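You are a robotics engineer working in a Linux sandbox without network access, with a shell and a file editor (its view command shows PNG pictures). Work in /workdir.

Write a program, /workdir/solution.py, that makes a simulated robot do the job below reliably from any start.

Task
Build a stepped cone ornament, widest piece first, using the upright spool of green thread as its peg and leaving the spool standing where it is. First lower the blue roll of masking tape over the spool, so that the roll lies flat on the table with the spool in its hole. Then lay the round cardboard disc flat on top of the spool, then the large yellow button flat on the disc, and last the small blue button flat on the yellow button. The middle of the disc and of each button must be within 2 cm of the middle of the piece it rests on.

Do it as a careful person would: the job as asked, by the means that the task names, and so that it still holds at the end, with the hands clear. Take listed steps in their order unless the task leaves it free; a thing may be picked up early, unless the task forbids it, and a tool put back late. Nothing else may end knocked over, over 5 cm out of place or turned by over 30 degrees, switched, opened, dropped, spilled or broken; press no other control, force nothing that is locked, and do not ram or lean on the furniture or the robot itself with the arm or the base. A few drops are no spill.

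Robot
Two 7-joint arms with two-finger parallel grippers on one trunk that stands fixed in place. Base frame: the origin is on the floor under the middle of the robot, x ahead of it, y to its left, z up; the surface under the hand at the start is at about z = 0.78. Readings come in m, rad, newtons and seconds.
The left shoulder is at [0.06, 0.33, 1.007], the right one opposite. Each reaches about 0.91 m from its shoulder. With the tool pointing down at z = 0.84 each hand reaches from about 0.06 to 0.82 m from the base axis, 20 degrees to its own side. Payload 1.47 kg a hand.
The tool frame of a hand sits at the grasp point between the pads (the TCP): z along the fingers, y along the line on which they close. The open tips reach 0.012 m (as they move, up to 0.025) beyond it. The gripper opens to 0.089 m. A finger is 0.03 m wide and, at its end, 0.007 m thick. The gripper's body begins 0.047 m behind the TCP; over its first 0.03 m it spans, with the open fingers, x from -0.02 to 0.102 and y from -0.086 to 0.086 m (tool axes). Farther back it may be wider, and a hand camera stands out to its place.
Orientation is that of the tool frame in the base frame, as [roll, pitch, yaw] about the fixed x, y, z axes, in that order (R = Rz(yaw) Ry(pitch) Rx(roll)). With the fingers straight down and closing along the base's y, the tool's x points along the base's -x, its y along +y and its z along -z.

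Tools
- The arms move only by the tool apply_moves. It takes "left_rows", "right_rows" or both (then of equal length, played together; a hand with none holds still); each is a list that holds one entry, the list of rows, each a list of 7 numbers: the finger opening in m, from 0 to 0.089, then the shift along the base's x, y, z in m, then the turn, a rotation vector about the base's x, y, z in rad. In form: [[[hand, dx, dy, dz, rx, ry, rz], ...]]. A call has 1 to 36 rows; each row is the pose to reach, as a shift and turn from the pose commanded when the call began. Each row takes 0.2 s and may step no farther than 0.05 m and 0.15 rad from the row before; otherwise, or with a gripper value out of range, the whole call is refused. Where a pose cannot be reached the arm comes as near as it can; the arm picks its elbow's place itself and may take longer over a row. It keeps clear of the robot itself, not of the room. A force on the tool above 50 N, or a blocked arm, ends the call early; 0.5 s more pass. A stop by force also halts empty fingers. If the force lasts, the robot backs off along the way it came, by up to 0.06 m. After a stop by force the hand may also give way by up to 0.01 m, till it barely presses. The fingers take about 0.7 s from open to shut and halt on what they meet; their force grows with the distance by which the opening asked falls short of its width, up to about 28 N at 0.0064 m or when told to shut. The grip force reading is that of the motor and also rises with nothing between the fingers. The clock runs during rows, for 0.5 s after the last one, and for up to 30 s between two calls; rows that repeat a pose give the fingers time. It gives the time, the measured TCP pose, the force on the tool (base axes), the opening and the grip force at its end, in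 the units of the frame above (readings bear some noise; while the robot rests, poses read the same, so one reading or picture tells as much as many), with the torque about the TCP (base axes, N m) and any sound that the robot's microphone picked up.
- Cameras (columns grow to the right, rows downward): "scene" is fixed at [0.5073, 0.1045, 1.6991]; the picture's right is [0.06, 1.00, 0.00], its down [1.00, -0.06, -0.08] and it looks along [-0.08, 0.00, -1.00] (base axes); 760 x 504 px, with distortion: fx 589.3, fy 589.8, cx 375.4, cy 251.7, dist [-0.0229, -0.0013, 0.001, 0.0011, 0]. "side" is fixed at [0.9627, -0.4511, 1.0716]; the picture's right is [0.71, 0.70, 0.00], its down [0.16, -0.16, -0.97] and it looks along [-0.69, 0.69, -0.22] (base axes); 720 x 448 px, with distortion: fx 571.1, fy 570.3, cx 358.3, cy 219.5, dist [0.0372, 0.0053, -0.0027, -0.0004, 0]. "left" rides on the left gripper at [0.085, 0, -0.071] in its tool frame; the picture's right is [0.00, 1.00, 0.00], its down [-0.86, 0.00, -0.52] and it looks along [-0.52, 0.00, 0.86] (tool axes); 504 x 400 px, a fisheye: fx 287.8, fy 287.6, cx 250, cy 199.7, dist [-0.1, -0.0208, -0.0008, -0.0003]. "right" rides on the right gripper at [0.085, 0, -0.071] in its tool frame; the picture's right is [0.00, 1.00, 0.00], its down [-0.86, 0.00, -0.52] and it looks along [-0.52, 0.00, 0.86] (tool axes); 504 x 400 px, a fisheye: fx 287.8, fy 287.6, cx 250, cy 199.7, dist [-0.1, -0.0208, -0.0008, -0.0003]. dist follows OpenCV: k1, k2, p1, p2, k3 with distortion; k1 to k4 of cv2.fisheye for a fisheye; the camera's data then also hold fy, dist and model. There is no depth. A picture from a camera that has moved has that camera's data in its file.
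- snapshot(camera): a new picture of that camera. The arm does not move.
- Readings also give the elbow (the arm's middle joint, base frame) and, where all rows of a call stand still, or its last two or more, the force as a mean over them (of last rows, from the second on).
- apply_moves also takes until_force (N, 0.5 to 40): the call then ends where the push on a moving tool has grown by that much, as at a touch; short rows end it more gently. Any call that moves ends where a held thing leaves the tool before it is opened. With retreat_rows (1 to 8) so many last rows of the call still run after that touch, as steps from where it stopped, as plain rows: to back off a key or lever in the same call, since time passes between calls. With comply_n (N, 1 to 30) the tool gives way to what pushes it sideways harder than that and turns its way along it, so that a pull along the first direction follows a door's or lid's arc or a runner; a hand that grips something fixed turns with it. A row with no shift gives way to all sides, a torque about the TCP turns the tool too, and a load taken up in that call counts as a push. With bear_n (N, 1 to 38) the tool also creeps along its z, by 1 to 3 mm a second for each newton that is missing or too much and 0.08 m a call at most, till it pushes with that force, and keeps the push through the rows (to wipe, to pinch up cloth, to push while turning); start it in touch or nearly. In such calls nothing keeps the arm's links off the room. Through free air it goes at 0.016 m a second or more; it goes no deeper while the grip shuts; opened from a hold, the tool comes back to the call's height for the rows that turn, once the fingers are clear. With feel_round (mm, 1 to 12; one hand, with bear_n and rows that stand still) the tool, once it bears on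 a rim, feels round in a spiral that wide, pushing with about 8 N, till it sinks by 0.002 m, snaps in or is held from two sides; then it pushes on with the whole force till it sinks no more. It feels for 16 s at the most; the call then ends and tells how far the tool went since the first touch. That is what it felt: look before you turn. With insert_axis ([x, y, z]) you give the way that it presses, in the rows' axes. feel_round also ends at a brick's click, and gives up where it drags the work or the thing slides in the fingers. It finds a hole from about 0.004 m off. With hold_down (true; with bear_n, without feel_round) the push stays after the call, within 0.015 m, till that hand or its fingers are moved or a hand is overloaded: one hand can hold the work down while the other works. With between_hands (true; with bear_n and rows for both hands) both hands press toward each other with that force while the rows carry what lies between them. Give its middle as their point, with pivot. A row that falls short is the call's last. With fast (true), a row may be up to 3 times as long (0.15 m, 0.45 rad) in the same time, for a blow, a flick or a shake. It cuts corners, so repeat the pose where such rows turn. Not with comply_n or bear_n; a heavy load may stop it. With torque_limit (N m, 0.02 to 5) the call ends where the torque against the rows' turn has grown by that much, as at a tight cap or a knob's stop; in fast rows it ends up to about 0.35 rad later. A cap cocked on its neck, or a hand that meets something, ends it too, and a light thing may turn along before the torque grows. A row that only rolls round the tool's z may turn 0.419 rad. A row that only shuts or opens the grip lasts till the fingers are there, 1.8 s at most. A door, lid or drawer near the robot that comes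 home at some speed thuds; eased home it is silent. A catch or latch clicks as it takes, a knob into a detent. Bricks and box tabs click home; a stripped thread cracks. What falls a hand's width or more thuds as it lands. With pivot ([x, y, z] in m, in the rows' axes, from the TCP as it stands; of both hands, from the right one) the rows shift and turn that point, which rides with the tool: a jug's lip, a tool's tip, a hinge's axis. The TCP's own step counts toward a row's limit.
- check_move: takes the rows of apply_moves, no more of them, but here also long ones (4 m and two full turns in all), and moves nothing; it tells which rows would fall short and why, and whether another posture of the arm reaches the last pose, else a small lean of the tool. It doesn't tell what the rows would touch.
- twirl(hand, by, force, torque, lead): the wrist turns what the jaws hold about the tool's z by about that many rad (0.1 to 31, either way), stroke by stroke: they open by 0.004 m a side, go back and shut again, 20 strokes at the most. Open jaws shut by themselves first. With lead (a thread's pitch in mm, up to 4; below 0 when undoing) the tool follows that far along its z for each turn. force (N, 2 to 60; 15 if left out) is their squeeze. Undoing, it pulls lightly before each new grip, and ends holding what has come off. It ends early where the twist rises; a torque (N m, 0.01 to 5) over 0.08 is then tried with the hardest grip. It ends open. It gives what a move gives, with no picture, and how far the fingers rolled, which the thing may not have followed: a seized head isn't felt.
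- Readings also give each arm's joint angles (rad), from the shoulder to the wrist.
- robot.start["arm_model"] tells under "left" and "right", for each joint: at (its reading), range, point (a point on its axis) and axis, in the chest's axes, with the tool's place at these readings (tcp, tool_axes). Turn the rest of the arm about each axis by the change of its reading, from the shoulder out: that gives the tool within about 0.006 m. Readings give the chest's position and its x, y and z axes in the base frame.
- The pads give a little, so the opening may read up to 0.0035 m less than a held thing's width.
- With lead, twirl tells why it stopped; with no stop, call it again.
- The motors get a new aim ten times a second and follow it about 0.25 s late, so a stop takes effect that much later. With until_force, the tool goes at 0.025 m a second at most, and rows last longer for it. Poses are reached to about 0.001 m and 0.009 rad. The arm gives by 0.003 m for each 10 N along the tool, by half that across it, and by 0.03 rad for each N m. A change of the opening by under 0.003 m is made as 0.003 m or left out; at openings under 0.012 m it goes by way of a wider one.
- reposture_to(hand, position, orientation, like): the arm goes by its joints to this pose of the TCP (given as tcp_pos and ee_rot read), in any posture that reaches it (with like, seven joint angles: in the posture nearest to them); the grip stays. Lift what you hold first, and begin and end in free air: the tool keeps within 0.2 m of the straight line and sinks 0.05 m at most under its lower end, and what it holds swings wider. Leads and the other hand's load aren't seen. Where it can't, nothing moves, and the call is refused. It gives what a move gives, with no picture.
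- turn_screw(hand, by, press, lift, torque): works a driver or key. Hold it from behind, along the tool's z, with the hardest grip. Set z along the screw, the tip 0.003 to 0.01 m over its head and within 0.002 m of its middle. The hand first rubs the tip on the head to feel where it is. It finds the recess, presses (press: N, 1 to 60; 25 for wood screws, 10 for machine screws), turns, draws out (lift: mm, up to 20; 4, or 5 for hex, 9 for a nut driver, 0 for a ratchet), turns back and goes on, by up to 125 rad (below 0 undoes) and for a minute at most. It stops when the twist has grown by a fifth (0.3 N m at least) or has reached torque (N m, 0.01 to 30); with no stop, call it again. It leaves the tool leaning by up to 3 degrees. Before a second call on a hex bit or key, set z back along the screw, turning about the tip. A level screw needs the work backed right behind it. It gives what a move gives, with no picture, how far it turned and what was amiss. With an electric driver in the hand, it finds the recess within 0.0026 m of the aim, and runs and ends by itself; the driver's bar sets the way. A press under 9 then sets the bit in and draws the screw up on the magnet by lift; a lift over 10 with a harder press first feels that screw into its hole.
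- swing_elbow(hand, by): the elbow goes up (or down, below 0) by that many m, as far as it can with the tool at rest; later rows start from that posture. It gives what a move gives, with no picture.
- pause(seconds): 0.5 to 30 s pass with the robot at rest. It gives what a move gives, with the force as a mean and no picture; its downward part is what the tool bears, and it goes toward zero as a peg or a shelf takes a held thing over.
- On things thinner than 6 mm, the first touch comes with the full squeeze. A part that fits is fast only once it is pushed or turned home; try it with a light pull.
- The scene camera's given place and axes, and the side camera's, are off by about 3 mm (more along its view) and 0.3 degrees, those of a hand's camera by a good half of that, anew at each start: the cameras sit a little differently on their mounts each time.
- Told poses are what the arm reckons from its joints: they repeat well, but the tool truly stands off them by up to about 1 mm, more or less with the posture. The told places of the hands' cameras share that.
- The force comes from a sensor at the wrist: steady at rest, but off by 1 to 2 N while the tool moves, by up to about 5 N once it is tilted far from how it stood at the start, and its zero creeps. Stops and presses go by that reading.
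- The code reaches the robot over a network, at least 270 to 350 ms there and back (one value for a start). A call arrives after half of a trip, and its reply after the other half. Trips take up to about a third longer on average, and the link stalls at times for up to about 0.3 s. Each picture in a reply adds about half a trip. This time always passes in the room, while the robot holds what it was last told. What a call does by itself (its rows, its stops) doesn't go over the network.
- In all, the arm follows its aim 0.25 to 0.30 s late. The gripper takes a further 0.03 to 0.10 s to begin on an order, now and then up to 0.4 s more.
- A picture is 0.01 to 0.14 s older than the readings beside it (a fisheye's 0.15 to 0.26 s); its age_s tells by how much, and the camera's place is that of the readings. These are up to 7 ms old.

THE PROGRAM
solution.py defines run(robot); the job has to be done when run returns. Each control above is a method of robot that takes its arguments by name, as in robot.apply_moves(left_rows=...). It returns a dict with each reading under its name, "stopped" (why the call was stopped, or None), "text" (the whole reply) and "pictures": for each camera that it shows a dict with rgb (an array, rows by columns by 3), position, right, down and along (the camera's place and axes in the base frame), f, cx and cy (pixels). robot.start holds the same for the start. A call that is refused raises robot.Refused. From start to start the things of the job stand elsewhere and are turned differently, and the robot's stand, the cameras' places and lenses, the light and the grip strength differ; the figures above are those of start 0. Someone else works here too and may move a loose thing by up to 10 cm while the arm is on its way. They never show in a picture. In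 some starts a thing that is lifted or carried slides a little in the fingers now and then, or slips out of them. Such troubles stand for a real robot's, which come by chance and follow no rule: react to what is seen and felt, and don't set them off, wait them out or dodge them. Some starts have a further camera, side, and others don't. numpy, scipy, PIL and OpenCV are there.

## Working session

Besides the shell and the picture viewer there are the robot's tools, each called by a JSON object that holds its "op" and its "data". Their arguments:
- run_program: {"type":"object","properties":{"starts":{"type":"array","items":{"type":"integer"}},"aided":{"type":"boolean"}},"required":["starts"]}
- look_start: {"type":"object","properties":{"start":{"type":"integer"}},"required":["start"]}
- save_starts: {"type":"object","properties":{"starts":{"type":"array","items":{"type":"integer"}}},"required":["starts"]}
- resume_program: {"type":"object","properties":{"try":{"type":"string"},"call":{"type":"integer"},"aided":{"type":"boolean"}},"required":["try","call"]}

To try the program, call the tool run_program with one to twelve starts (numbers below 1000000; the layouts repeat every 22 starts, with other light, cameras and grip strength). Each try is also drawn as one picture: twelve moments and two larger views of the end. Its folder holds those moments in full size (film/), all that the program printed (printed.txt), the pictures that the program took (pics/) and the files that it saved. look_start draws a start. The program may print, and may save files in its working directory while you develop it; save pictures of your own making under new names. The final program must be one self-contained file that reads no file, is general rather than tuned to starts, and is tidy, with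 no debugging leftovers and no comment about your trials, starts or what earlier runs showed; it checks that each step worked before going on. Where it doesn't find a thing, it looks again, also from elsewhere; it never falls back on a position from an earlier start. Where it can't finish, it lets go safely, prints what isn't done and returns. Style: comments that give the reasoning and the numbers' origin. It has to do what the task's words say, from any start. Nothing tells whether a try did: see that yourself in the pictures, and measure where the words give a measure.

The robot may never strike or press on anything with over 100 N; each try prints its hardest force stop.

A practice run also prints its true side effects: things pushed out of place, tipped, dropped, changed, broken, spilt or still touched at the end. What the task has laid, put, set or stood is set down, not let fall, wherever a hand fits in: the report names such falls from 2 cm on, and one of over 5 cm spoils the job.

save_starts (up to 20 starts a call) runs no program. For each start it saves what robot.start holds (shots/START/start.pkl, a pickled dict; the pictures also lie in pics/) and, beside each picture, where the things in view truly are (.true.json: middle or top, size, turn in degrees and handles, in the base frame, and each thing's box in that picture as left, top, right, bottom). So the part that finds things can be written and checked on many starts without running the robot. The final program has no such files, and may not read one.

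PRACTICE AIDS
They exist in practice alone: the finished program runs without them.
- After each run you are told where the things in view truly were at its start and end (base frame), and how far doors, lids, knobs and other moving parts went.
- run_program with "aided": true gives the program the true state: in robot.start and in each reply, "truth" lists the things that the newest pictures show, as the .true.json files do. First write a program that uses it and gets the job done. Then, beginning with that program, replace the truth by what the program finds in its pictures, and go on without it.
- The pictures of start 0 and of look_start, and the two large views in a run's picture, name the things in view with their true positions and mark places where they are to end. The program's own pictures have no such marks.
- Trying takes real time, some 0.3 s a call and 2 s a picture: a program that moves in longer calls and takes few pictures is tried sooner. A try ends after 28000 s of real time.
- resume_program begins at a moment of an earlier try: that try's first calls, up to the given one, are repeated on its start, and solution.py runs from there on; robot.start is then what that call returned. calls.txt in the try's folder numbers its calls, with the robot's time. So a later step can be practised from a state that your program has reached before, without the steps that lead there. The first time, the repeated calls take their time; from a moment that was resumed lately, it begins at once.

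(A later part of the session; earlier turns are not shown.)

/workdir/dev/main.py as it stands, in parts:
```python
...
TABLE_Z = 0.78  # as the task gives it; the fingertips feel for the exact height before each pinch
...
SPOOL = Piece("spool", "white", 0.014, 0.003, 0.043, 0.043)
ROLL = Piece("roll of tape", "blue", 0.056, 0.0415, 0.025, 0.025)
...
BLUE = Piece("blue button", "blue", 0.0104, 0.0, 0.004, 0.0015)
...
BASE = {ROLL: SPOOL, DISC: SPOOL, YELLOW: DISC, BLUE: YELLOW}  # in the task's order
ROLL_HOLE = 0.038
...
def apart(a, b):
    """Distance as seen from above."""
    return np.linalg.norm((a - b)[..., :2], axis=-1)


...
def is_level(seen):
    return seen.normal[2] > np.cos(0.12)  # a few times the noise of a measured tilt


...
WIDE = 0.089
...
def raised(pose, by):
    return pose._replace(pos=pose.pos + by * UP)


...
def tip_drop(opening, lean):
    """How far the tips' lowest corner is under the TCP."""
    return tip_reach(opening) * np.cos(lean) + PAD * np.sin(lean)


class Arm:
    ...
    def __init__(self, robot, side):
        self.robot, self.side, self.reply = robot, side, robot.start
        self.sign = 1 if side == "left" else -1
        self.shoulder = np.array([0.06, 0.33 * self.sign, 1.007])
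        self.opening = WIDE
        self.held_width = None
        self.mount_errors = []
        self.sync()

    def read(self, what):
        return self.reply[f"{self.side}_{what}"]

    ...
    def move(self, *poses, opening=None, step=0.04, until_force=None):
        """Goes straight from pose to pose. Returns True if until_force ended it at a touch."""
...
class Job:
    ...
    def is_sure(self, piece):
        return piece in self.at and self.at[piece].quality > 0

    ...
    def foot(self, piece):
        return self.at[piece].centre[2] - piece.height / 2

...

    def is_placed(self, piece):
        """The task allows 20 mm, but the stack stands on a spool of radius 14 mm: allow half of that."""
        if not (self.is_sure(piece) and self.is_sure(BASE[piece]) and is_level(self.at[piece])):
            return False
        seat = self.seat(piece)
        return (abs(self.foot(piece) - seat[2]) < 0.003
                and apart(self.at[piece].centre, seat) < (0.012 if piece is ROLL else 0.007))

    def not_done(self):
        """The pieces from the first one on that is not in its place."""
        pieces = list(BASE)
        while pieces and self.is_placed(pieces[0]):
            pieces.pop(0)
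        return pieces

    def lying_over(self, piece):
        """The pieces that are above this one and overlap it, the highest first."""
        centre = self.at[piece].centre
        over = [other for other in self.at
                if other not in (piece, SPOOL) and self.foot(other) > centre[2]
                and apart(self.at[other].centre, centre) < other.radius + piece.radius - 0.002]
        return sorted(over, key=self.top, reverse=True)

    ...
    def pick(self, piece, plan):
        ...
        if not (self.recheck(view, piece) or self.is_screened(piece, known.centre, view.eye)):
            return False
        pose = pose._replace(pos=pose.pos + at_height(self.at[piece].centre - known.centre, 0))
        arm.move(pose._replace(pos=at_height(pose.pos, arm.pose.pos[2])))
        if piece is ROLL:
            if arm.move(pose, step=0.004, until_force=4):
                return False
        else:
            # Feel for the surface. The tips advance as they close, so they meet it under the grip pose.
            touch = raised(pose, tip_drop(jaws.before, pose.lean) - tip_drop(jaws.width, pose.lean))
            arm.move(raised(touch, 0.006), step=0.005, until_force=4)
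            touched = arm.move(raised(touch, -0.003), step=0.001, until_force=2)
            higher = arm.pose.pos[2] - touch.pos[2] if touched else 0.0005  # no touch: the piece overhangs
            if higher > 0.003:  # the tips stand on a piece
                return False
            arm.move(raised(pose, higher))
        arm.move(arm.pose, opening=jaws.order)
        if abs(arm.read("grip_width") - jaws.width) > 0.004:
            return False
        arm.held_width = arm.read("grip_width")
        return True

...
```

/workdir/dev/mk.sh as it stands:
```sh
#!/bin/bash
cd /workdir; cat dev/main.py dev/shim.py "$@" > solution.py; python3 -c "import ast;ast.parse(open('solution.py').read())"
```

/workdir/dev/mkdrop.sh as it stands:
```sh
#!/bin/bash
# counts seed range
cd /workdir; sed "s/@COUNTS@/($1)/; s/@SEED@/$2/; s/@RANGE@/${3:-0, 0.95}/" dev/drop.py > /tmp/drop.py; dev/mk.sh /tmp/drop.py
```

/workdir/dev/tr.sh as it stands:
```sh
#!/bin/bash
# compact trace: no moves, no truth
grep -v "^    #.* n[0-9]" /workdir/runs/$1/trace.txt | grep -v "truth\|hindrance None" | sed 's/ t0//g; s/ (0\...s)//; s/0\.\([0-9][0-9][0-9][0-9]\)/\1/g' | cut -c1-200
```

{"op": "run_program", "data": {"starts": [9,10,11,13,14,15], "aided": true}}

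```text
start 9: the program ran to its end; ended at 469 s after 238 calls; force stops 0; side effects: none; picture: runs/017_start9/film.png
truly, at the start (base frame, m): masking tape middle [0.494, 0.127, 0.792], turned 111.0 degrees; marble table top [0.785, 0.0, 0.78], turned -90.0 degrees; cardboard disc middle [0.497, -0.104, 0.782], turned -64.0 degrees; thread spool middle [0.651, -0.034, 0.801], turned -90.0 degrees; button middle [0.564, -0.203, 0.782], turned 88.0 degrees; button middle [0.544, 0.034, 0.782], turned -134.0 degrees; wide blue brush middle [0.665, 0.37, 0.786], turned -88.0 degrees; button middle [0.695, -0.262, 0.782], turned -90.0 degrees; button middle [0.678, -0.335, 0.782], turned 51.0 degrees; thin red brush middle [0.7, 0.36, 0.783], turned -82.0 degrees; button middle [0.669, -0.372, 0.782], turned 98.0 degrees; red paint pot middle [0.78, 0.27, 0.802], turned -90.0 degrees
truly, at the end (base frame, m): masking tape middle [0.652, -0.035, 0.792], turned 41.0 degrees; marble table top [0.785, 0.0, 0.78], turned -90.0 degrees; cardboard disc middle [0.652, -0.032, 0.825], turned -64.0 degrees; thread spool middle [0.651, -0.034, 0.801], turned -90.0 degrees; button middle [0.55, -0.08, 0.782], turned 101.0 degrees; button middle [0.552, -0.079, 0.785], turned -106.0 degrees
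truly, parts that move: glue gun trigger turns from 0 (shut) to 24 (open) degrees: -0 at the start, -0 to -0 on the way, -0 at the end; loaded hot glue stick slides from 0 (shut) to 46 (open) mm: 0 at the start, 0 to 0 on the way, 0 at the end
The blue button slipped out of the fingers.
Stopped, as the yellow button can't be found. Not in place: yellow button, blue button

start 10: the program ran to its end; ended at 499 s after 275 calls; force stops 0; side effects: none; picture: runs/017_start10/film.png
truly, at the start (base frame, m): masking tape middle [0.596, 0.021, 0.792], turned 150.0 degrees; marble table top [0.785, 0.05, 0.78], turned -90.0 degrees; cardboard disc middle [0.469, -0.005, 0.782], turned -76.0 degrees; thread spool middle [0.593, 0.136, 0.801], turned -90.0 degrees; button middle [0.413, 0.003, 0.782], turned -118.0 degrees; button middle [0.426, 0.079, 0.782], turned -125.0 degrees; wide blue brush middle [0.665, 0.42, 0.786], turned -88.0 degrees; thin red brush middle [0.7, 0.41, 0.783], turned -82.0 degrees; red paint pot middle [0.78, 0.32, 0.802], turned -90.0 degrees; red paint cap middle [0.815, 0.375, 0.785], turned -90.0 degrees; brush water glass middle [0.8, 0.5, 0.826], turned -90.0 degrees; button middle [0.695, -0.212, 0.782], turned -90.0 degrees
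truly, at the end (base frame, m): masking tape middle [0.595, 0.136, 0.792], turned 149.0 degrees; marble table top [0.785, 0.05, 0.78], turned -90.0 degrees; cardboard disc middle [0.594, 0.136, 0.825], turned -56.0 degrees; thread spool middle [0.593, 0.136, 0.801], turned -90.0 degrees; button middle [0.595, 0.137, 0.829], turned -95.0 degrees; button middle [0.595, 0.138, 0.832], turned 47.0 degrees
truly, parts that move: loaded hot glue stick slides from 0 (shut) to 46 (open) mm: 0 at the start, 0 to 0 on the way, 0 at the end
The blue button slipped out of the fingers.
The roll of tape slipped out of the fingers.
The ornament is built.

start 11: the program ran to its end; ended at 202 s after 101 calls; force stops 0; side effects: none; picture: runs/017_start11/film.png
truly, at the start (base frame, m): masking tape middle [0.543, 0.215, 0.792], turned -71.0 degrees; marble table top [0.785, 0.0, 0.78], turned -90.0 degrees; cardboard disc middle [0.473, -0.135, 0.782], turned -45.0 degrees; thread spool middle [0.632, 0.068, 0.801], turned -90.0 degrees; button middle [0.631, -0.166, 0.782], turned 54.0 degrees; button middle [0.441, 0.039, 0.782], turned -13.0 degrees; button middle [0.695, -0.262, 0.782], turned -90.0 degrees; button middle [0.678, -0.335, 0.782], turned 51.0 degrees; button middle [0.669, -0.372, 0.782], turned 98.0 degrees; drip tile middle [0.77, -0.345, 0.783], turned -82.0 degrees
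truly, at the end (base frame, m): masking tape middle [0.632, 0.069, 0.792], turned -83.0 degrees; marble table top [0.785, 0.0, 0.78], turned -90.0 degrees; cardboard disc middle [0.632, 0.067, 0.825], turned -21.0 degrees; thread spool middle [0.632, 0.068, 0.801], turned -90.0 degrees; button middle [0.632, 0.068, 0.829], turned 72.0 degrees; button middle [0.634, 0.067, 0.832], turned 4.0 degrees
truly, parts that move: glue gun trigger turns from 0 (shut) to 24 (open) degrees: -0 at the start, -0 to -0 on the way, -0 at the end; loaded hot glue stick slides from 0 (shut) to 46 (open) mm: 0 at the start, 0 to 0 on the way, 0 at the end
The blue button slipped out of the fingers.
The ornament is built.

start 13: the program ran to its end; ended at 248 s after 137 calls; force stops 0; side effects: none; picture: runs/017_start13/film.png
truly, at the start (base frame, m): masking tape middle [0.518, 0.195, 0.792], turned 132.0 degrees; marble table top [0.785, 0.05, 0.78], turned -90.0 degrees; cardboard disc middle [0.562, -0.014, 0.782], turned -22.0 degrees; thread spool middle [0.699, 0.077, 0.801], turned -90.0 degrees; button middle [0.533, -0.081, 0.782], turned 25.0 degrees; button middle [0.45, 0.052, 0.782], turned -107.0 degrees; wide blue brush middle [0.665, 0.42, 0.786], turned -88.0 degrees; button middle [0.695, -0.212, 0.782], turned -90.0 degrees; button middle [0.678, -0.285, 0.782], turned 51.0 degrees; thin red brush middle [0.7, 0.41, 0.783], turned -82.0 degrees; button middle [0.669, -0.322, 0.782], turned 98.0 degrees; red paint pot middle [0.78, 0.32, 0.802], turned -90.0 degrees; crayon middle [0.665, -0.42, 0.784], turned -90.0 degrees; drip tile middle [0.77, -0.295, 0.783], turned -82.0 degrees
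truly, at the end (base frame, m): masking tape middle [0.699, 0.076, 0.792], turned 127.0 degrees; marble table top [0.785, 0.05, 0.78], turned -90.0 degrees; cardboard disc middle [0.684, 0.064, 0.809], turned -43.0 degrees; thread spool middle [0.7, 0.077, 0.801], turned -90.0 degrees; button middle [0.668, 0.061, 0.791], turned 114.0 degrees; button middle [0.677, 0.081, 0.784], turned -105.0 degrees
truly, parts that move: glue gun trigger turns from 0 (shut) to 24 (open) degrees: -0 at the start, -0 to -0 on the way, -0 at the end; loaded hot glue stick slides from 0 (shut) to 46 (open) mm: 0 at the start, 0 to 0 on the way, 0 at the end
The blue button slipped out of the fingers.
Stopped, as the cardboard disc can't be found. Not in place: cardboard disc, yellow button, blue button

start 14: the program ran to its end; ended at 479 s after 267 calls; force stops 0; side effects: none; picture: runs/017_start14/film.png
truly, at the start (base frame, m): masking tape middle [0.51, 0.111, 0.792], turned -175.0 degrees; marble table top [0.735, 0.05, 0.78], turned -90.0 degrees; cardboard disc middle [0.387, 0.008, 0.782], turned -173.0 degrees; thread spool middle [0.692, 0.089, 0.801], turned -90.0 degrees; button middle [0.557, -0.026, 0.782], turned -4.0 degrees; button middle [0.571, 0.247, 0.782], turned 171.0 degrees; wide blue brush middle [0.615, 0.42, 0.786], turned -88.0 degrees; thin red brush middle [0.65, 0.41, 0.783], turned -82.0 degrees; button middle [0.645, -0.212, 0.782], turned -90.0 degrees; red paint pot middle [0.73, 0.32, 0.802], turned -90.0 degrees; button middle [0.628, -0.285, 0.782], turned 51.0 degrees
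truly, at the end (base frame, m): masking tape middle [0.694, 0.089, 0.792], turned -175.0 degrees; marble table top [0.735, 0.05, 0.78], turned -90.0 degrees; cardboard disc middle [0.693, 0.088, 0.825], turned -165.0 degrees; thread spool middle [0.692, 0.089, 0.801], turned -90.0 degrees; button middle [0.694, 0.086, 0.829], turned 34.0 degrees; button middle [0.694, 0.085, 0.832], turned 102.0 degrees; eraser middle [0.62, -0.52, 0.786], turned -90.0 degrees; crayon middle [0.615, -0.42, 0.784], turned -90.0 degrees; wide blue brush middle [0.615, 0.42, 0.786], turned -88.0 degrees; button middle [0.619, -0.322, 0.782], turned 98.0 degrees; thin red brush middle [0.65, 0.41, 0.783], turned -82.0 degrees
truly, parts that move: loaded hot glue stick slides from 0 (shut) to 46 (open) mm: 0 at the start, 0 to 0 on the way, 0 at the end; glue gun trigger turns from 0 (shut) to 24 (open) degrees: -0 at the start, -0 to -0 on the way, -0 at the end
The blue button slipped out of the fingers.
The blue button slipped out of the fingers.
The ornament is built.

start 15: the program ran to its end; ended at 256 s after 138 calls; force stops 0; side effects: none; picture: runs/017_start15/film.png
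truly, at the start (base frame, m): masking tape middle [0.549, 0.311, 0.792], turned 50.0 degrees; marble table top [0.785, 0.0, 0.78], turned -90.0 degrees; cardboard disc middle [0.552, -0.116, 0.782], turned 17.0 degrees; thread spool middle [0.718, 0.082, 0.801], turned -90.0 degrees; button middle [0.582, -0.211, 0.782], turned -158.0 degrees; button middle [0.51, 0.004, 0.782], turned 82.0 degrees; wide blue brush middle [0.665, 0.37, 0.786], turned -88.0 degrees; thin red brush middle [0.7, 0.36, 0.783], turned -82.0 degrees; red paint pot middle [0.78, 0.27, 0.802], turned -90.0 degrees
truly, at the end (base frame, m): masking tape middle [0.718, 0.081, 0.792], turned -5.0 degrees; marble table top [0.785, 0.0, 0.78], turned -90.0 degrees; cardboard disc middle [0.706, 0.07, 0.817], turned -52.0 degrees; thread spool middle [0.718, 0.082, 0.801], turned -90.0 degrees; button middle [0.698, 0.067, 0.785], turned 22.0 degrees
truly, parts that move: loaded hot glue stick slides from 0 (shut) to 46 (open) mm: 0 at the start, 0 to 0 on the way, 0 at the end; glue gun trigger turns from 0 (shut) to 24 (open) degrees: -0 at the start, -0 to -0 on the way, -0 at the end
The blue button slipped out of the fingers.
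Stopped, as the cardboard disc can't be found. Not in place: cardboard disc, yellow button, blue button
```

```bash
cd /workdir && for d in runs/017_*; do touch $d/skip; done; python3 dev/an.py 017; for s in 13 15; do echo == $s; grep -A60 "DROP" runs/017_start$s/trace.txt | grep -v "^    #.* n[0-9]" | cut -c1-260 | sed 's/ t0//g; s/ (0\...s)//; s/0\.\([0-9][0-9][0-9][0-9]\)/\1/g' | awk 'NR<5 || !/truth/' | head -40; done
```

```text
017_start9 238 cal [1, 25] [0.7, 1.3, 0.7, 0.4, 0.5, 1.1, 0.1, 0.2, 1.4] #73 DROP-blue@67; #102 examine-yell-no; #102 3looks-yell; #116 hind-blue; #131 aside-blue; #135 hind-cardboard; #150 aside-card; #166 aside-roll; #175 examine-yell-no; #175 3looks-yell; #180 recheck-roll-no; #180 pick-roll-no; #231 examine-yell-no; #231 3looks-yell
017_start10 275 cal [31, 1] [8.7, 0.8, 0.4, 0.5, 0.9, 0.1, 0.1, -0.3, 0.7, 0.2, -0.6] #73 DROP-blue@27; #82 examine-blue-no; #82 3looks-blue; #95 examine-blue-no; #95 3looks-blue; #105 examine-blue-no; #105 3looks-blue; #113 examine-blue-no; #113 3looks-blue; #115 hind-yellow; #130 aside-yell; #134 hind-cardboard; #149 aside-card; #161 SLIP; #163 aside-roll; #176 aside-roll; #188 recheck-blue-no; #198 aside-blue
017_start11 101 cal [5, 2] [-0.4, -0.6, 0.1, -0.6] #75 DROP-blue@53
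017_start13 137 cal [19, 0] [0.2, 0.7, -0.0] #73 DROP-blue@19; #86 pick-blue-no; #90 recheck-card-no; #90 recheck-yell-no; #90 recheck-blue-no; #92 recheck-card-no; #92 recheck-yell-no; #92 recheck-blue-no; #94 recheck-card-no; #94 recheck-yell-no; #94 recheck-blue-no; #94 examine-blue-no; #94 3looks-blue; #107 examine-blue-no; #107 3looks-blue; #113 recheck-card-no; #113 recheck-yell-no; #113 recheck-blue-no; #115 recheck-card-no; #115 recheck-yell-no; #115 recheck-blue-no; #117 recheck-card-no; #117 recheck-yell-no; #117 recheck-blue-no; #117 examine-blue-no
017_start14 267 cal [38, 1] [2.2, 0.9, 0.2, 0.2, 0.9, 0.3, 0.3, -0.3, 0.6, 0.1, -0.5] #47 recheck-yell-no; #47 pick-yell-no; #80 DROP-blue@29; #89 examine-blue-no; #89 3looks-blue; #97 examine-blue-no; #97 3looks-blue; #108 hind-yellow; #123 aside-yell; #127 hind-cardboard; #142 aside-card; #157 aside-roll; #174 SLIP; #176 aside-blue; #191 aside-blue
017_start15 138 cal [18, 1] [-0.1, 0.9, 0.2] #12 recheck-roll-no; #12 pick-roll-no; #80 DROP-blue@21; #93 pick-blue-no; #97 recheck-card-no; #97 recheck-yell-no; #97 recheck-blue-no; #99 recheck-card-no; #99 recheck-yell-no; #99 recheck-blue-no; #101 recheck-card-no; #101 recheck-yell-no; #101 recheck-blue-no; #101 examine-blue-no; #101 3looks-blue; #114 recheck-card-no; #114 recheck-yell-no; #114 recheck-blue-no; #116 recheck-card-no; #116 recheck-yell-no; #116 recheck-blue-no; #118 recheck-card-no; #118 recheck-yell-no; #118 recheck-blue-no; #118 examine-blue-no
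== 13
  *** DROP-blue@19
  transfer blue button False 
    #78 picture left
      truth maskin [6990 0760 7920]; cardbo [7010 0760 8250]; thread [6990 0770 8010]; button [7010 0770 8290]; button [6840 0640 8300] t11; button [6950 -2120 7820]
  note spoo q0.93 [6994 0778 8015]; roll q0.87 [6989 0772 7925]; card q0.74 [7003 0772 8250]; yell q0.97 [7003 0776 8290]; blue q0.73 [6828 0647 8290]
  examine blue button True q0.73 [6828 0647 8290] cal [7, 0]
  plan blue button cost 0.55 left lean 0.00 shift -0.011 left 0.0 turns 1.06 0.00
  hindrance None
    #81 picture left
  recheck blue button True q0.50 [6823 0640 8290]
  pick blue button False
  transfer blue button False 
    #90 picture left
  recheck cardboard disc False q0.74 [7003 0772 8250]
  recheck yellow button False q0.97 [7003 0776 8290]
  recheck blue button False q0.00 [6823 0640 8290]
  note spoo q0.93 [6994 0778 8015]; roll q0.96 [6989 0775 7925]; card q0.00 [7003 0772 8250]; yell q0.00 [7003 0776 8290]; blue q0.00 [6823 0640 8290]
    #92 picture left
  recheck cardboard disc False q0.00 [7003 0772 8250]
  recheck yellow button False q0.00 [7003 0776 8290]
  recheck blue button False q0.00 [6823 0640 8290]
  note spoo q0.92 [7000 0790 8015]; roll q1.00 [6990 0776 7925]; card q0.00 [7003 0772 8250]; yell q0.00 [7003 0776 8290]; blue q0.00 [6823 0640 8290]
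    #94 picture left
  recheck cardboard disc False q0.00 [7003 0772 8250]
  recheck yellow button False q0.00 [7003 0776 8290]
  recheck blue button False q0.00 [6823 0640 8290]
  note spoo q0.92 [7000 0790 8015]; roll q1.00 [6993 0774 7925]; card q0.00 [7003 0772 8250]; yell q0.00 [7003 0776 8290]; blue q0.00 [6823 0640 8290]
  examine blue button False q0.00 [6823 0640 8290] cal [9, 0]
    #96 picture scene
    #97 picture side
    #99 picture left
    #101 picture left
    #103 picture left
== 15
  *** DROP-blue@21
  transfer blue button False 
    #85 picture left
      truth maskin [7180 0810 7920]; cardbo [7190 0810 8250]; thread [7180 0820 8010]; button [7200 0820 8290]; button [7020 0670 8290]
  note spoo q0.89 [7188 0824 8015]; roll q0.91 [7190 0829 7925]; card q0.74 [7195 0825 8250]; yell q0.98 [7205 0835 8290]; blue q0.78 [7024 0680 8290]
  examine blue button True q0.78 [7024 0680 8290] cal [9, 1]
  plan blue button cost 0.41 left lean 0.00 shift -0.011 left 0.0 turns 1.06 -0.00
  hindrance None
    #88 picture left
  recheck blue button True q0.63 [7026 0678 8290]
  pick blue button False
  transfer blue button False 
    #97 picture left
  recheck cardboard disc False q0.74 [7195 0825 8250]
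  recheck yellow button False q0.98 [7205 0835 8290]
  recheck blue button False q0.00 [7026 0678 8290]
  note spoo q1.00 [7197 0834 8015]; roll q0.97 [7194 0831 7925]; card q0.00 [7195 0825 8250]; yell q0.00 [7205 0835 8290]; blue q0.00 [7026 0678 8290]
    #99 picture left
  recheck cardboard disc False q0.00 [7195 0825 8250]
  recheck yellow button False q0.00 [7205 0835 8290]
  recheck blue button False q0.00 [7026 0678 8290]
  note spoo q1.00 [7191 0835 8015]; roll q0.90 [7187 0827 7925]; card q0.00 [7195 0825 8250]; yell q0.00 [7205 0835 8290]; blue q0.00 [7026 0678 8290]
    #101 picture left
  recheck cardboard disc False q0.00 [7195 0825 8250]
  recheck yellow button False q0.00 [7205 0835 8290]
  recheck blue button False q0.00 [7026 0678 8290]
  note spoo q1.00 [7191 0835 8015]; roll q0.97 [7195 0829 7925]; card q0.00 [7195 0825 8250]; yell q0.00 [7205 0835 8290]; blue q0.00 [7026 0678 8290]
  examine blue button False q0.00 [7026 0678 8290] cal [12, 1]
    #103 picture scene
    #104 picture side
    #106 picture left
    #108 picture left
    #110 picture left
```

```bash
cd /workdir && python3 dev/rp.py 017_start13:90,92,94 017_start15:97,99,101; grep -A1 "#90 pic" runs/017_start13/trace.txt;  grep -A1 "#97 pic" runs/017_start15/trace.txt; dev/tr.sh 017_start13 | tail -22 | grep -v recheck;  dev/tr.sh 017_start9 | grep -v "picture\|recheck" | sed -n '/DROP/,$p' | cut -c1-175
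```

```text
    #90 picture left
      truth maskin [0.6990 0.0760 0.7920] t0; cardbo [0.6840 0.0640 0.8090] t71; thread [0.7000 0.0770 0.8010] t0; button [0.6680 0.0610 0.7910] t90; button [0.6770 0.0810 0.7840] t13; button [0.6950 -0.2120 0.7820] t0
    #97 picture left
      truth maskin [0.7180 0.0810 0.7920] t0; cardbo [0.7060 0.0700 0.8170] t90; thread [0.7180 0.0820 0.8010] t0; button [0.6980 0.0670 0.7850] t180; button [0.6980 0.0670 0.7820] t180
  note spoo q0.92 [7000 0790 8015]; roll q1.00 [6994 0770 7925]; card q0.00 [7003 0772 8250]; yell q0.00 [7003 0776 8290]; blue q0.00 [6823 0640 8290]
  examine blue button False q0.00 [6823 0640 8290] cal [16, 0]
    #119 picture left
  note spoo q0.92 [7000 0790 8015]; roll q0.97 [6987 0774 7925]; card q0.00 [7003 0772 8250]; yell q0.00 [7003 0776 8290]
    #121 picture left
  note spoo q1.00 [6998 0793 8015]; roll q0.96 [6983 0775 7925]; card q0.00 [7003 0772 8250]; yell q0.00 [7003 0776 8290]
    #123 picture left
  note spoo q1.00 [6998 0793 8015]; roll q1.00 [6989 0774 7925]; card q0.00 [7003 0772 8250]; yell q0.00 [7003 0776 8290]
  examine cardboard disc False q0.00 [7003 0772 8250] cal [19, 0]
    #125 picture scene
    #126 picture side
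    #128 picture left
    #130 picture left
    #132 picture left
    #134 picture left
  *** DROP-blue@67
  transfer blue button False 
  note spoo q0.98 [6520 -0350 8015]; roll q0.87 [6539 -0340 7925]; card q0.90 [6525 -0351 8250]; yell q0.83 [6523 -0340 8290]; blue q1.00 [5841 0070 7820]
  examine blue button True q1.00 [5841 0070 7820] cal [1, 7]
  plan blue button cost 0.22 left lean 0.00 shift -0.006 left 0.0 turns -0.00 0.00
  pick blue button True
  lower blue button True rest 0004
  transfer blue button True 
  note spoo q0.98 [6520 -0350 8015]; roll q0.85 [6536 -0343 7925]; card q0.93 [6500 -0378 8250]; yell q0.98 [6534 -0310 8290]; blue q0.97 [6520 -0352 8330]
  examine blue button True q0.97 [6520 -0352 8330] cal [1, 8]
  note spoo q0.98 [6520 -0350 8015]; roll q0.84 [6537 -0341 7925]; card q0.92 [6499 -0376 8250]; yell q0.00 [6534 -0310 8290]; blue q0.95 [6521 -0351 8330]
  note spoo q0.98 [6520 -0350 8015]; roll q0.82 [6539 -0341 7925]; card q0.90 [6506 -0379 8250]; yell q0.00 [6534 -0310 8290]; blue q0.97 [6526 -0352 8330]
  note spoo q0.98 [6520 -0350 8015]; roll q0.86 [6538 -0339 7925]; card q0.88 [6503 -0371 8250]; yell q0.00 [6534 -0310 8290]; blue q0.98 [6525 -0347 8330]
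  examine yellow button False q0.00 [6534 -0310 8290] cal [1, 11]
  note spoo q0.98 [6520 -0350 8015]; roll q0.84 [6537 -0341 7925]; card q0.95 [6501 -0376 8250]; blue q0.95 [6501 -0360 8290]
  examine roll of tape True q0.84 [6537 -0341 7925] cal [1, 12]
  free_spot [5700 1000 7800]
  plan roll of tape cost 3.48 left lean 0.00 shift 0.000 left 0465 turns -0.07 -0.08
  hindrance blue button
  note spoo q0.98 [6520 -0350 8015]; roll q0.82 [6538 -0340 7925]; card q0.93 [6502 -0374 8250]; blue q0.87 [6504 -0358 8290]
  examine blue button True q0.87 [6504 -0358 8290] cal [1, 13]
  free_spot [5500 -0800 7800]
  plan blue button cost 0.00 right lean 0.00 shift 0.000 left 0.0 turns 0.00 0.00
  pick blue button True
  lower blue button True rest 0005
  transfer blue button True aside
  note spoo q0.98 [6520 -0350 8015]; roll q0.82 [6538 -0340 7925]; card q0.93 [6502 -0374 8250]; blue q1.00 [5512 -0794 7820]
  examine blue button True q1.00 [5512 -0794 7820] cal [1, 13]
  note spoo q0.98 [6520 -0350 8015]; roll q0.84 [6538 -0338 7925]; card q0.92 [6502 -0372 8250]; blue q1.00 [5512 -0794 7820]
  examine roll of tape True q0.84 [6538 -0338 7925] cal [1, 14]
  free_spot [5700 1000 7800]
  plan roll of tape cost 3.12 left lean 0.00 shift 0.000 left 0465 turns -0.07 -0.08
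  hindrance cardboard disc
  note spoo q0.98 [6520 -0350 8015]; roll q0.81 [6538 -0338 7925]; card q0.93 [6503 -0371 8250]; blue q1.00 [5512 -0794 7820]
  examine cardboard disc True q0.93 [6503 -0371 8250] cal [1, 15]
  free_spot [6100 -1600 7800]
  plan cardboard disc cost 0.00 right lean 0.00 shift 0.000 left 0.0 turns 0.00 0.00
  pick cardboard disc True
  lower cardboard disc True rest 0011
  transfer cardboard disc True aside
  note spoo q0.98 [6520 -0350 8015]; roll q0.81 [6538 -0338 7925]; card q1.00 [6103 -1598 7820]; blue q1.00 [5512 -0794 7820]
  examine cardboard disc True q1.00 [6103 -1598 7820] cal [1, 16]
  note spoo q0.96 [6517 -0339 8015]; roll q0.96 [6538 -0339 7925]; card q1.00 [6103 -1598 7820]; blue q1.00 [5512 -0794 7820]
  examine roll of tape True q0.96 [6538 -0339 7925] cal [1, 17]
  free_spot [5400 0800 7800]
  plan roll of tape cost 1.04 left lean 0.00 shift 0.000 left 0465 turns -0.07 -0.09
  pick roll of tape True
  lower roll of tape True rest 0001
  transfer roll of tape True aside
  note spoo q0.96 [6517 -0339 8015]; roll q0.95 [5397 0814 7925]; card q1.00 [6103 -1598 7820]; blue q1.00 [5512 -0794 7820]
  examine roll of tape True q0.95 [5397 0814 7925] cal [1, 17]
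  note spoo q0.95 [6519 -0343 8015]; roll q0.95 [5397 0814 7925]; card q1.00 [6103 -1598 7820]; blue q1.00 [5512 -0794 7820]
  note spoo q0.88 [6515 -0333 8015]; roll q0.95 [5397 0814 7925]; card q1.00 [6103 -1598 7820]; blue q1.00 [5512 -0794 7820]
  note spoo q0.89 [6521 -0352 8015]; roll q0.95 [5397 0814 7925]; card q1.00 [6103 -1598 7820]; blue q1.00 [5512 -0794 7820]
  examine yellow button False none cal [1, 19]
  note spoo q0.89 [6521 -0352 8015]; roll q0.97 [5400 0814 7925]; card q1.00 [6103 -1598 7820]; blue q1.00 [5512 -0794 7820]
  examine roll of tape True q0.97 [5400 0814 7925] cal [1, 19]
  plan roll of tape cost 1.05 right lean 0.00 shift 0.000 left -0465 turns 0.07 0.07
  pick roll of tape False
  transfer roll of tape False 
  note spoo q0.89 [6521 -0352 8015]; roll q0.97 [5023 1441 7925]; card q1.00 [6103 -1598 7820]; blue q1.00 [5512 -0794 7820]
  examine roll of tape True q0.97 [5023 1441 7925] cal [1, 19]
  plan roll of tape cost 1.23 right lean 0.00 shift 0.000 left -0465 turns 0.58 0.07
  pick roll of tape True
  lower roll of tape True rest 0002
  transfer roll of tape True 
  note spoo q0.97 [6518 -0337 8015]; roll q0.94 [6527 -0352 7925]; card q1.00 [6103 -1598 7820]; blue q1.00 [5512 -0794 7820]
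  examine roll of tape True q0.94 [6527 -0352 7925] cal [1, 20]
  note spoo q0.97 [6518 -0337 8015]; roll q0.94 [6527 -0352 7925]; card q1.00 [6103 -1597 7820]; blue q1.00 [5512 -0794 7820]
  examine cardboard disc True q1.00 [6103 -1597 7820] cal [1, 21]
  plan cardboard disc cost 0.00 right lean 0.00 shift 0.000 left 0.0 turns 0.00 0.00
  pick cardboard disc True
  lower cardboard disc True rest 0014
  transfer cardboard disc True 
  note spoo q0.93 [6510 -0335 8015]; roll q0.88 [6525 -0352 7925]; card q0.90 [6519 -0324 8250]; blue q1.00 [5512 -0794 7820]
  examine cardboard disc True q0.90 [6519 -0324 8250] cal [1, 22]
  note spoo q0.93 [6510 -0335 8015]; roll q0.87 [6522 -0345 7925]; card q0.93 [6516 -0315 8250]; blue q1.00 [5512 -0794 7820]
  note spoo q0.93 [6510 -0335 8015]; roll q1.00 [6525 -0346 7925]; card q0.95 [6523 -0317 8250]; blue q1.00 [5512 -0794 7820]
  note spoo q0.93 [6510 -0335 8015]; roll q0.72 [6524 -0346 7925]; card q0.90 [6521 -0316 8250]; blue q1.00 [5512 -0794 7820]
  examine yellow button False none cal [1, 25]
```

View /tmp/a.png

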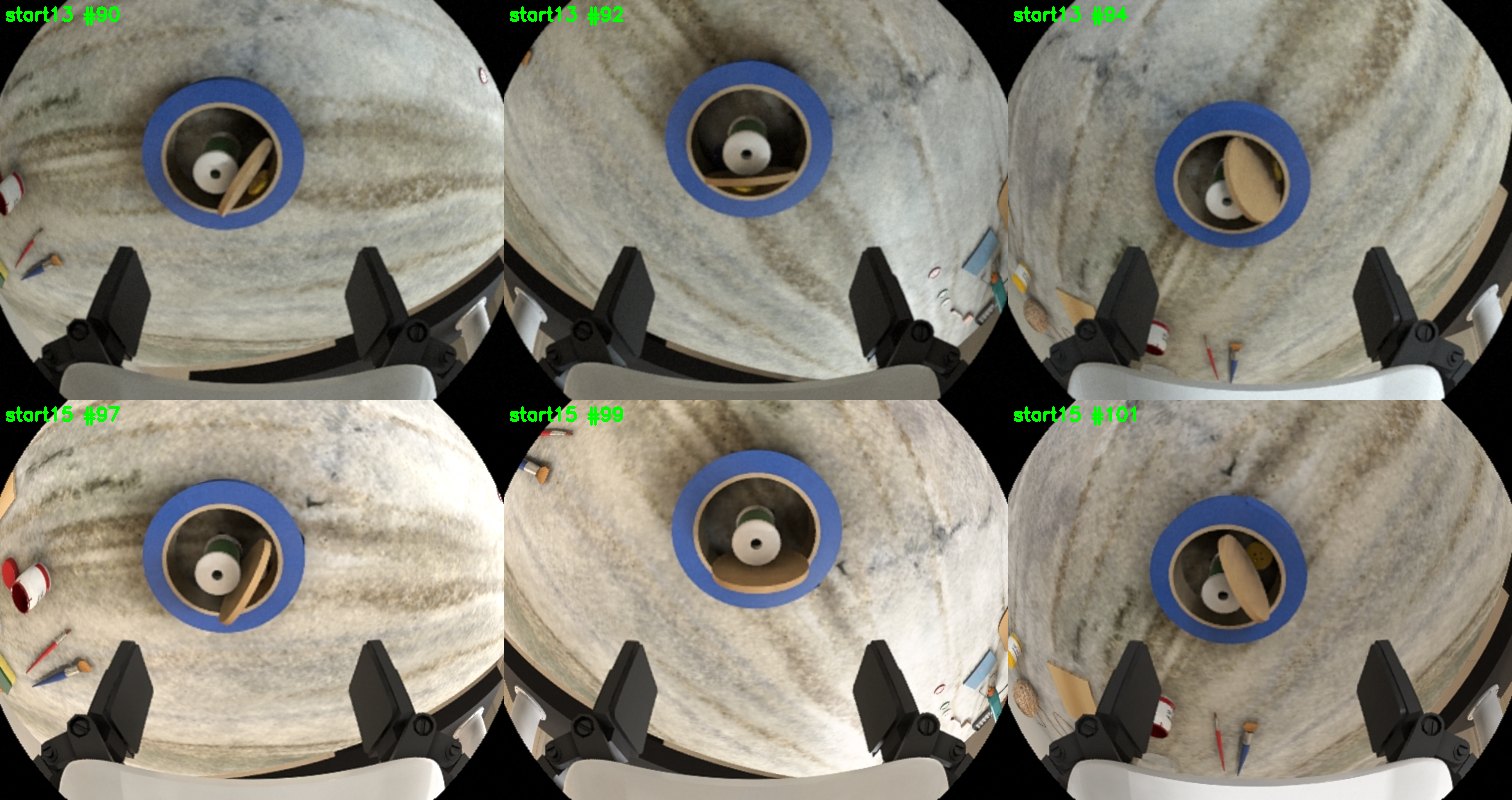

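```bash
cd /workdir && sed -n '/DROP/,$p' runs/017_start9/trace.txt | head -48 | cut -c1-240 | sed 's/ t0//g; s/ (0\...s)//; s/0\.\([0-9][0-9][0-9][0-9]\)/\1/g'; python3 dev/rp.py 017_start9:78,89,96
```

```text
  *** DROP-blue@67
    #74 138.3 right n1 -> [5970 0025 8692] y0.46 l0.00 o0.027 | [5972 0024 8689] w0265 F[-0.1, -0.3, 0.0]   
    #75 139.6 right n1 -> [5970 0025 8692] y0.46 l0.00 o0.035 | [5972 0024 8689] w0344 F[0.0, -0.4, 0.0]   
    #76 141.3 right n4 -> [5970 0025 8892] y0.46 l0.00 o0.035 | [5968 0024 8895] w0344 F[0.1, -0.4, -0.3]   
  transfer blue button False 
    #77 143.0 right n3 -> [5970 0025 9100] y0.55 l0.00 o0.089 | [5970 0022 9102] w0888 F[0.1, -0.2, -0.2]   
    #78 picture right
      truth maskin [6540 -0340 7920]; cardbo [6530 -0350 8250]; thread [6510 -0340 8010]; button [6530 -0330 8290]; button [5840 0070 7820]
  note spoo q0.98 [6520 -0350 8015]; roll q0.87 [6539 -0340 7925]; card q0.90 [6525 -0351 8250]; yell q0.83 [6523 -0340 8290]; blue q1.00 [5841 0070 7820]
  examine blue button True q1.00 [5841 0070 7820] cal [1, 7]
  plan blue button cost 0.22 left lean 0.00 shift -0.006 left 0.0 turns -0.00 0.00
  hindrance None
    #79 148.2 right n17 -> [3000 -4800 1.0500] y0.00 l0.00 o0.089 | [2991 -4805 1.0500] w0888 F[0.0, -0.2, 0.0]   
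    #80 153.2 left n17 -> [5790 0102 8700] y-0.55 l0.00 o0.032 | [5793 0099 8696] w0319 F[-0.1, -0.6, -0.1]   
    #81 156.1 left n10 -> [5790 0102 8210] y-0.55 l0.00 o0.032 | [5794 0105 8205] w0319 F[-0.1, -0.5, 0.3]   
    #82 picture left
      truth maskin [6540 -0340 7920]; cardbo [6530 -0350 8250]; thread [6510 -0340 8010]; button [6530 -0330 8290]; button [5840 0070 7820]
  recheck blue button True q0.77 [5832 0081 7820]
    #83 158.0 left n1 -> [5781 0112 8210] y-0.55 l0.00 o0.032 | [5788 0116 8212] w0319 F[-0.1, -0.1, 0.1]   
    #84 159.6 left n3 -> [5781 0112 8106] y-0.55 l0.00 o0.032 | [5781 0114 8104] w0319 F[-0.3, -0.3, -0.1]   
    #85 162.0 left n10 -> [5781 0112 8016] y-0.55 l0.00 o0.032 | [5778 0112 8055] w0319 F[-0.5, -0.4, 0.5] stopped in row 7 (left hand): the force on the tool changed by as much as w  
    #86 163.1 left n1 -> [5781 0112 8060] y-0.55 l0.00 o0.032 | [5778 0112 8055] w0319 F[-0.4, -0.2, 0.4]   
    #87 165.1 left n1 -> [5781 0112 8060] y-0.55 l0.00 o0.014 | [5778 0111 8059] w0216 F[-0.1, -0.4, 0.1]   
  pick blue button True
    #88 167.6 left n8 -> [5800 -0672 8700] y-0.55 l0.00 o0.014 | [5801 -0668 8699] w0216 F[0.0, 0.1, -0.2]   
    #89 picture left
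      truth maskin [6540 -0340 7920]; cardbo [6530 -0350 8250]; thread [6510 -0340 8010]; button [6530 -0330 8290]; button [5860 -0720 8460]
  recheck yellow button True q0.98 [6534 -0310 8290]
    #90 170.0 left n4 -> [6483 -0278 8640] y-0.55 l0.00 o0.014 | [6483 -0278 8645] w0216 F[-0.2, -0.7, 0.2]   
    #91 173.2 left n13 -> [6483 -0278 8520] y-0.55 l0.00 o0.014 | [6483 -0278 8564] w0216 F[-0.1, -0.4, 0.7] stopped in row 11 (left hand): the force on the tool changed by as much as   
  lower blue button True rest 0004
    #92 175.1 left n1 -> [6483 -0278 8564] y-0.55 l0.00 o0.030 | [6483 -0279 8565] w0296 F[-0.1, -0.5, -0.3]   
    #93 176.9 left n4 -> [6483 -0278 8800] y-0.55 l0.00 o0.030 | [6483 -0277 8799] w0296 F[-0.4, -0.5, -0.2]   
  transfer blue button True 
    #94 181.6 left n18 -> [3000 4800 1.0500] y0.00 l0.00 o0.089 | [2995 4802 1.0494] w0888 F[-0.1, -0.5, 0.1]   
    #95 186.0 right n17 -> [6534 -0310 9100] y0.47 l0.00 o0.089 | [6531 -0303 9092] w0888 F[0.1, -0.3, -0.2]   
    #96 picture right
      truth maskin [6540 -0340 7920]; cardbo [6500 -0370 8250]; thread [6510 -0340 8010]; button [6500 -0360 8290]; button [6520 -0340 8320]
  note spoo q0.98 [6520 -0350 8015]; roll q0.85 [6536 -0343 7925]; card q0.93 [6500 -0378 8250]; yell q0.98 [6534 -0310 8290]; blue q0.97 [6520 -0352 8330]
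  examine blue button True q0.97 [6520 -0352 8330] cal [1, 8]
    #97 188.2 right n3 -> [6534 -0310 9100] y0.47 l0.00 o0.089 | [6532 -0306 9097] w0888 F[0.2, -0.5, 0.1]   
    #98 picture right
      truth maskin [6540 -0340 7920]; cardbo [6500 -0370 8250]; thread [6510 -0340 8010]; button [6500 -0360 8290]; button [6520 -0340 8320]
  note spoo q0.98 [6520 -0350 8015]; roll q0.84 [6537 -0341 7925]; card q0.92 [6499 -0376 8250]; yell q0.00 [6534 -0310 8290]; blue q0.95 [6521 -0351 8330]
    #99 191.8 right n10 -> [6534 -0310 9100] y1.47 l0.00 o0.089 | [6530 -0306 9105] w0888 F[0.1, -0.4, 0.0]   
    #100 picture right
      truth maskin [6540 -0340 7920]; cardbo [6500 -0370 8250]; thread [6510 -0340 8010]; button [6500 -0360 8290]; button [6520 -0340 8320]
  note spoo q0.98 [6520 -0350 8015]; roll q0.82 [6539 -0341 7925]; card q0.90 [6506 -0379 8250]; yell q0.00 [6534 -0310 8290]; blue q0.97 [6526 -0352 8330]
```

```bash
cd /workdir && python3 - <<'E'
s=open('dev/main.py').read()
def rep(a,b):
    global s
    assert s.count(a)==1,a
    s=s.replace(a,b)
rep('''            self.held_width = None
            self.move(self.pose, opening=min(WIDE''','''            self.held_width = None
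            self.move(raised(self.pose, 0.0015))  # a tip that still pressed on the stack would drag it along
            self.move(self.pose, opening=min(WIDE''')
old=s[s.index("    def is_placed(self, piece):"):s.index("    def not_done(self):")]
rep(old,'''    def is_placed(self, piece):
        if not (self.is_sure(piece) and self.is_sure(BASE[piece]) and is_level(self.at[piece])):
            return False
        if piece is ROLL:
            allowed = ROLL_HOLE - SPOOL.radius + 0.003  # the spool is anywhere in the hole
        elif piece is BLUE or any(BASE[other] is piece for other in self.lying_over(piece)):
            allowed = 0.015  # the task's 20 mm, less the error in measuring
        else:
            allowed = SPOOL.radius / 2  # the next piece will press on it, and only the spool bears that
        seat = self.seat(piece)
        return abs(self.foot(piece) - seat[2]) < 0.003 and apart(self.at[piece].centre, seat) < allowed

''')
rep('''            # Feel for the surface. The tips advance as they close, so they meet it under the grip pose.
            touch = raised(pose, tip_drop(jaws.before, pose.lean) - tip_drop(jaws.width, pose.lean))
            arm.move(raised(touch, 0.006), step=0.005, until_force=4)
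            touched = arm.move(raised(touch, -0.003), step=0.001, until_force=2)
            higher = arm.pose.pos[2] - touch.pos[2] if touched else 0.0005  # no touch: the piece overhangs
''','''            # Feel for the surface. The tips advance as they close, so they meet it under the grip pose.
            # Above the roll a touch would tip the disc, so there the known height has to do.
            touch = raised(pose, tip_drop(jaws.before, pose.lean) - tip_drop(jaws.width, pose.lean))
            depth = 0.003 if self.foot(piece) < TABLE_Z + ROLL.height + 0.005 else -0.0005
            arm.move(raised(touch, 0.006), step=0.005, until_force=4)
            touched = arm.move(raised(touch, -depth), step=0.001, until_force=2)
            higher = arm.pose.pos[2] - touch.pos[2] if touched else 0.0005
''')
open('dev/main.py','w').write(s)
E
dev/mkdrop.sh 0,0,0,1 1 "0.0, 0.9"
```

```text
(no output)
```

{"op": "run_program", "data": {"starts": [9,13,15], "aided": true}}

```text
start 9: the program ran to its end; ended at 188 s after 104 calls; force stops 0; side effects: none; picture: runs/018_start9/film.png
truly, at the start (base frame, m): masking tape middle [0.494, 0.127, 0.792], turned 111.0 degrees; marble table top [0.785, 0.0, 0.78], turned -90.0 degrees; cardboard disc middle [0.497, -0.104, 0.782], turned -64.0 degrees; thread spool middle [0.651, -0.034, 0.801], turned -90.0 degrees; button middle [0.564, -0.203, 0.782], turned 88.0 degrees; button middle [0.544, 0.034, 0.782], turned -134.0 degrees; wide blue brush middle [0.665, 0.37, 0.786], turned -88.0 degrees; button middle [0.695, -0.262, 0.782], turned -90.0 degrees; button middle [0.678, -0.335, 0.782], turned 51.0 degrees; thin red brush middle [0.7, 0.36, 0.783], turned -82.0 degrees; button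 middle [0.669, -0.372, 0.782], turned 98.0 degrees; red paint pot middle [0.78, 0.27, 0.802], turned -90.0 degrees
truly, at the end (base frame, m): masking tape middle [0.654, -0.034, 0.792], turned 91.0 degrees; marble table top [0.785, 0.0, 0.78], turned -90.0 degrees; cardboard disc middle [0.652, -0.034, 0.825], turned -65.0 degrees; thread spool middle [0.651, -0.034, 0.801], turned -90.0 degrees; button middle [0.652, -0.033, 0.829], turned 102.0 degrees; button middle [0.653, -0.035, 0.832], turned -58.0 degrees
truly, parts that move: glue gun trigger turns from 0 (shut) to 24 (open) degrees: -0 at the start, -0 to -0 on the way, -0 at the end; loaded hot glue stick slides from 0 (shut) to 46 (open) mm: 0 at the start, 0 to 0 on the way, 0 at the end
The blue button slipped out of the fingers.
The ornament is built.

start 13: the program ran to its end; ended at 249 s after 144 calls; force stops 0; side effects: none; picture: runs/018_start13/film.png
truly, at the start (base frame, m): masking tape middle [0.518, 0.195, 0.792], turned 132.0 degrees; marble table top [0.785, 0.05, 0.78], turned -90.0 degrees; cardboard disc middle [0.562, -0.014, 0.782], turned -22.0 degrees; thread spool middle [0.699, 0.077, 0.801], turned -90.0 degrees; button middle [0.533, -0.081, 0.782], turned 25.0 degrees; button middle [0.45, 0.052, 0.782], turned -107.0 degrees; wide blue brush middle [0.665, 0.42, 0.786], turned -88.0 degrees; button middle [0.695, -0.212, 0.782], turned -90.0 degrees; button middle [0.678, -0.285, 0.782], turned 51.0 degrees; thin red brush middle [0.7, 0.41, 0.783], turned -82.0 degrees; button middle [0.669, -0.322, 0.782], turned 98.0 degrees; red paint pot middle [0.78, 0.32, 0.802], turned -90.0 degrees; crayon middle [0.665, -0.42, 0.784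], turned -90.0 degrees; drip tile middle [0.77, -0.295, 0.783], turned -82.0 degrees
truly, at the end (base frame, m): masking tape middle [0.699, 0.077, 0.792], turned 124.0 degrees; marble table top [0.785, 0.05, 0.78], turned -90.0 degrees; cardboard disc middle [0.7, 0.077, 0.825], turned -10.0 degrees; thread spool middle [0.699, 0.077, 0.801], turned -90.0 degrees; button middle [0.701, 0.076, 0.829], turned 45.0 degrees; button middle [0.701, 0.076, 0.832], turned -12.0 degrees
The blue button slipped out of the fingers.
The ornament is built.

start 15: the program ran to its end; ended at 258 s after 146 calls; force stops 0; side effects: none; picture: runs/018_start15/film.png
truly, at the start (base frame, m): masking tape middle [0.549, 0.311, 0.792], turned 50.0 degrees; marble table top [0.785, 0.0, 0.78], turned -90.0 degrees; cardboard disc middle [0.552, -0.116, 0.782], turned 17.0 degrees; thread spool middle [0.718, 0.082, 0.801], turned -90.0 degrees; button middle [0.582, -0.211, 0.782], turned -158.0 degrees; button middle [0.51, 0.004, 0.782], turned 82.0 degrees; wide blue brush middle [0.665, 0.37, 0.786], turned -88.0 degrees; thin red brush middle [0.7, 0.36, 0.783], turned -82.0 degrees; red paint pot middle [0.78, 0.27, 0.802], turned -90.0 degrees
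truly, at the end (base frame, m): masking tape middle [0.717, 0.082, 0.792], turned 19.0 degrees; marble table top [0.785, 0.0, 0.78], turned -90.0 degrees; cardboard disc middle [0.72, 0.083, 0.825], turned 39.0 degrees; thread spool middle [0.718, 0.082, 0.801], turned -90.0 degrees; button middle [0.721, 0.084, 0.829], turned -121.0 degrees; button middle [0.722, 0.086, 0.832], turned 39.0 degrees
truly, parts that move: loaded hot glue stick slides from 0 (shut) to 46 (open) mm: 0 at the start, 0 to 0 on the way, 0 at the end
The yellow button slipped out of the fingers.
The yellow button slipped out of the fingers.
The blue button slipped out of the fingers.
The blue button slipped out of the fingers.
The ornament is built.
```

```bash
cd /workdir && for d in runs/018_*; do touch $d/skip; done; python3 dev/an.py 018; for s in 13 15; do dev/tr.sh 018_start$s | grep -v "picture\|^  note" | sed -n '/DROP/,$p' | cut -c1-130; done
```

```text
018_start9 104 cal [1, 8] [-0.2, 1.1, 0.8, 0.1] #76 DROP-blue@68
018_start13 144 cal [15, 0] [1.9, 0.8, -0.0, -0.5] #76 DROP-blue@20; #86 3looks-blue; #89 recheck-blue-no; #89 pick-blue-no; #98 3looks-blue; #101 recheck-blue-no; #101 pick-blue-no; #110 3looks-blue; #113 recheck-blue-no; #113 pick-blue-no; #122 3looks-blue
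018_start15 146 cal [12, 1] [0.4, 0.9, 0.3, 0.1] #55 SLIP; #69 SLIP; #102 SLIP; #118 DROP-blue@20
  *** DROP-blue@20
  transfer blue button False 
  examine blue button True q0.87 [6818 0634 8290] cal [8, 0]
  plan blue button cost 0.46 left lean 0.00 shift -0.011 left 0.0 turns 1.06 0.00
  recheck blue button False q0.87 [6818 0634 8290]
  pick blue button False
  transfer blue button False 
  recheck blue button True q0.00 [6818 0634 8290]
  recheck blue button True q0.00 [6818 0634 8290]
  examine blue button True q0.98 [6820 0634 8290] cal [10, 0]
  plan blue button cost 0.70 left lean 0.00 shift -0.011 left 0.0 turns 1.06 0.00
  recheck blue button False q0.98 [6820 0634 8290]
  pick blue button False
  transfer blue button False 
  recheck blue button True q0.60 [6826 0644 8290]
  examine blue button True q0.97 [6820 0633 8290] cal [12, 0]
  plan blue button cost 0.95 left lean 0.00 shift -0.011 left 0.0 turns 1.06 0.00
  recheck blue button False q0.97 [6820 0633 8290]
  pick blue button False
  transfer blue button False 
  recheck blue button True q0.00 [6820 0633 8290]
  recheck blue button True q0.00 [6820 0633 8290]
  examine blue button True q0.97 [6818 0634 8290] cal [14, 0]
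  plan blue button cost 1.13 left lean 0.00 shift 0.011 left 0.0 turns -1.55 0.00
  recheck blue button True q0.98 [6825 0640 8290]
  pick blue button True
  recheck yellow button True q1.00 [7002 0773 8290]
  lower blue button True rest -0005
  transfer blue button True 
  examine blue button True q1.00 [7006 0767 8330] cal [15, 0]
  *** DROP-blue@20
  transfer blue button False 
  examine blue button True q0.90 [7044 0707 8290] cal [11, 1]
  plan blue button cost 0.50 left lean 0.00 shift -0.011 left 0.0 turns 1.06 0.00
  recheck blue button True q0.65 [7048 0706 8290]
  pick blue button True
  recheck yellow button True q1.00 [7217 0867 8290]
  lower blue button True rest 0001
  transfer blue button True 
  examine blue button True q1.00 [7218 0870 8330] cal [12, 1]
```

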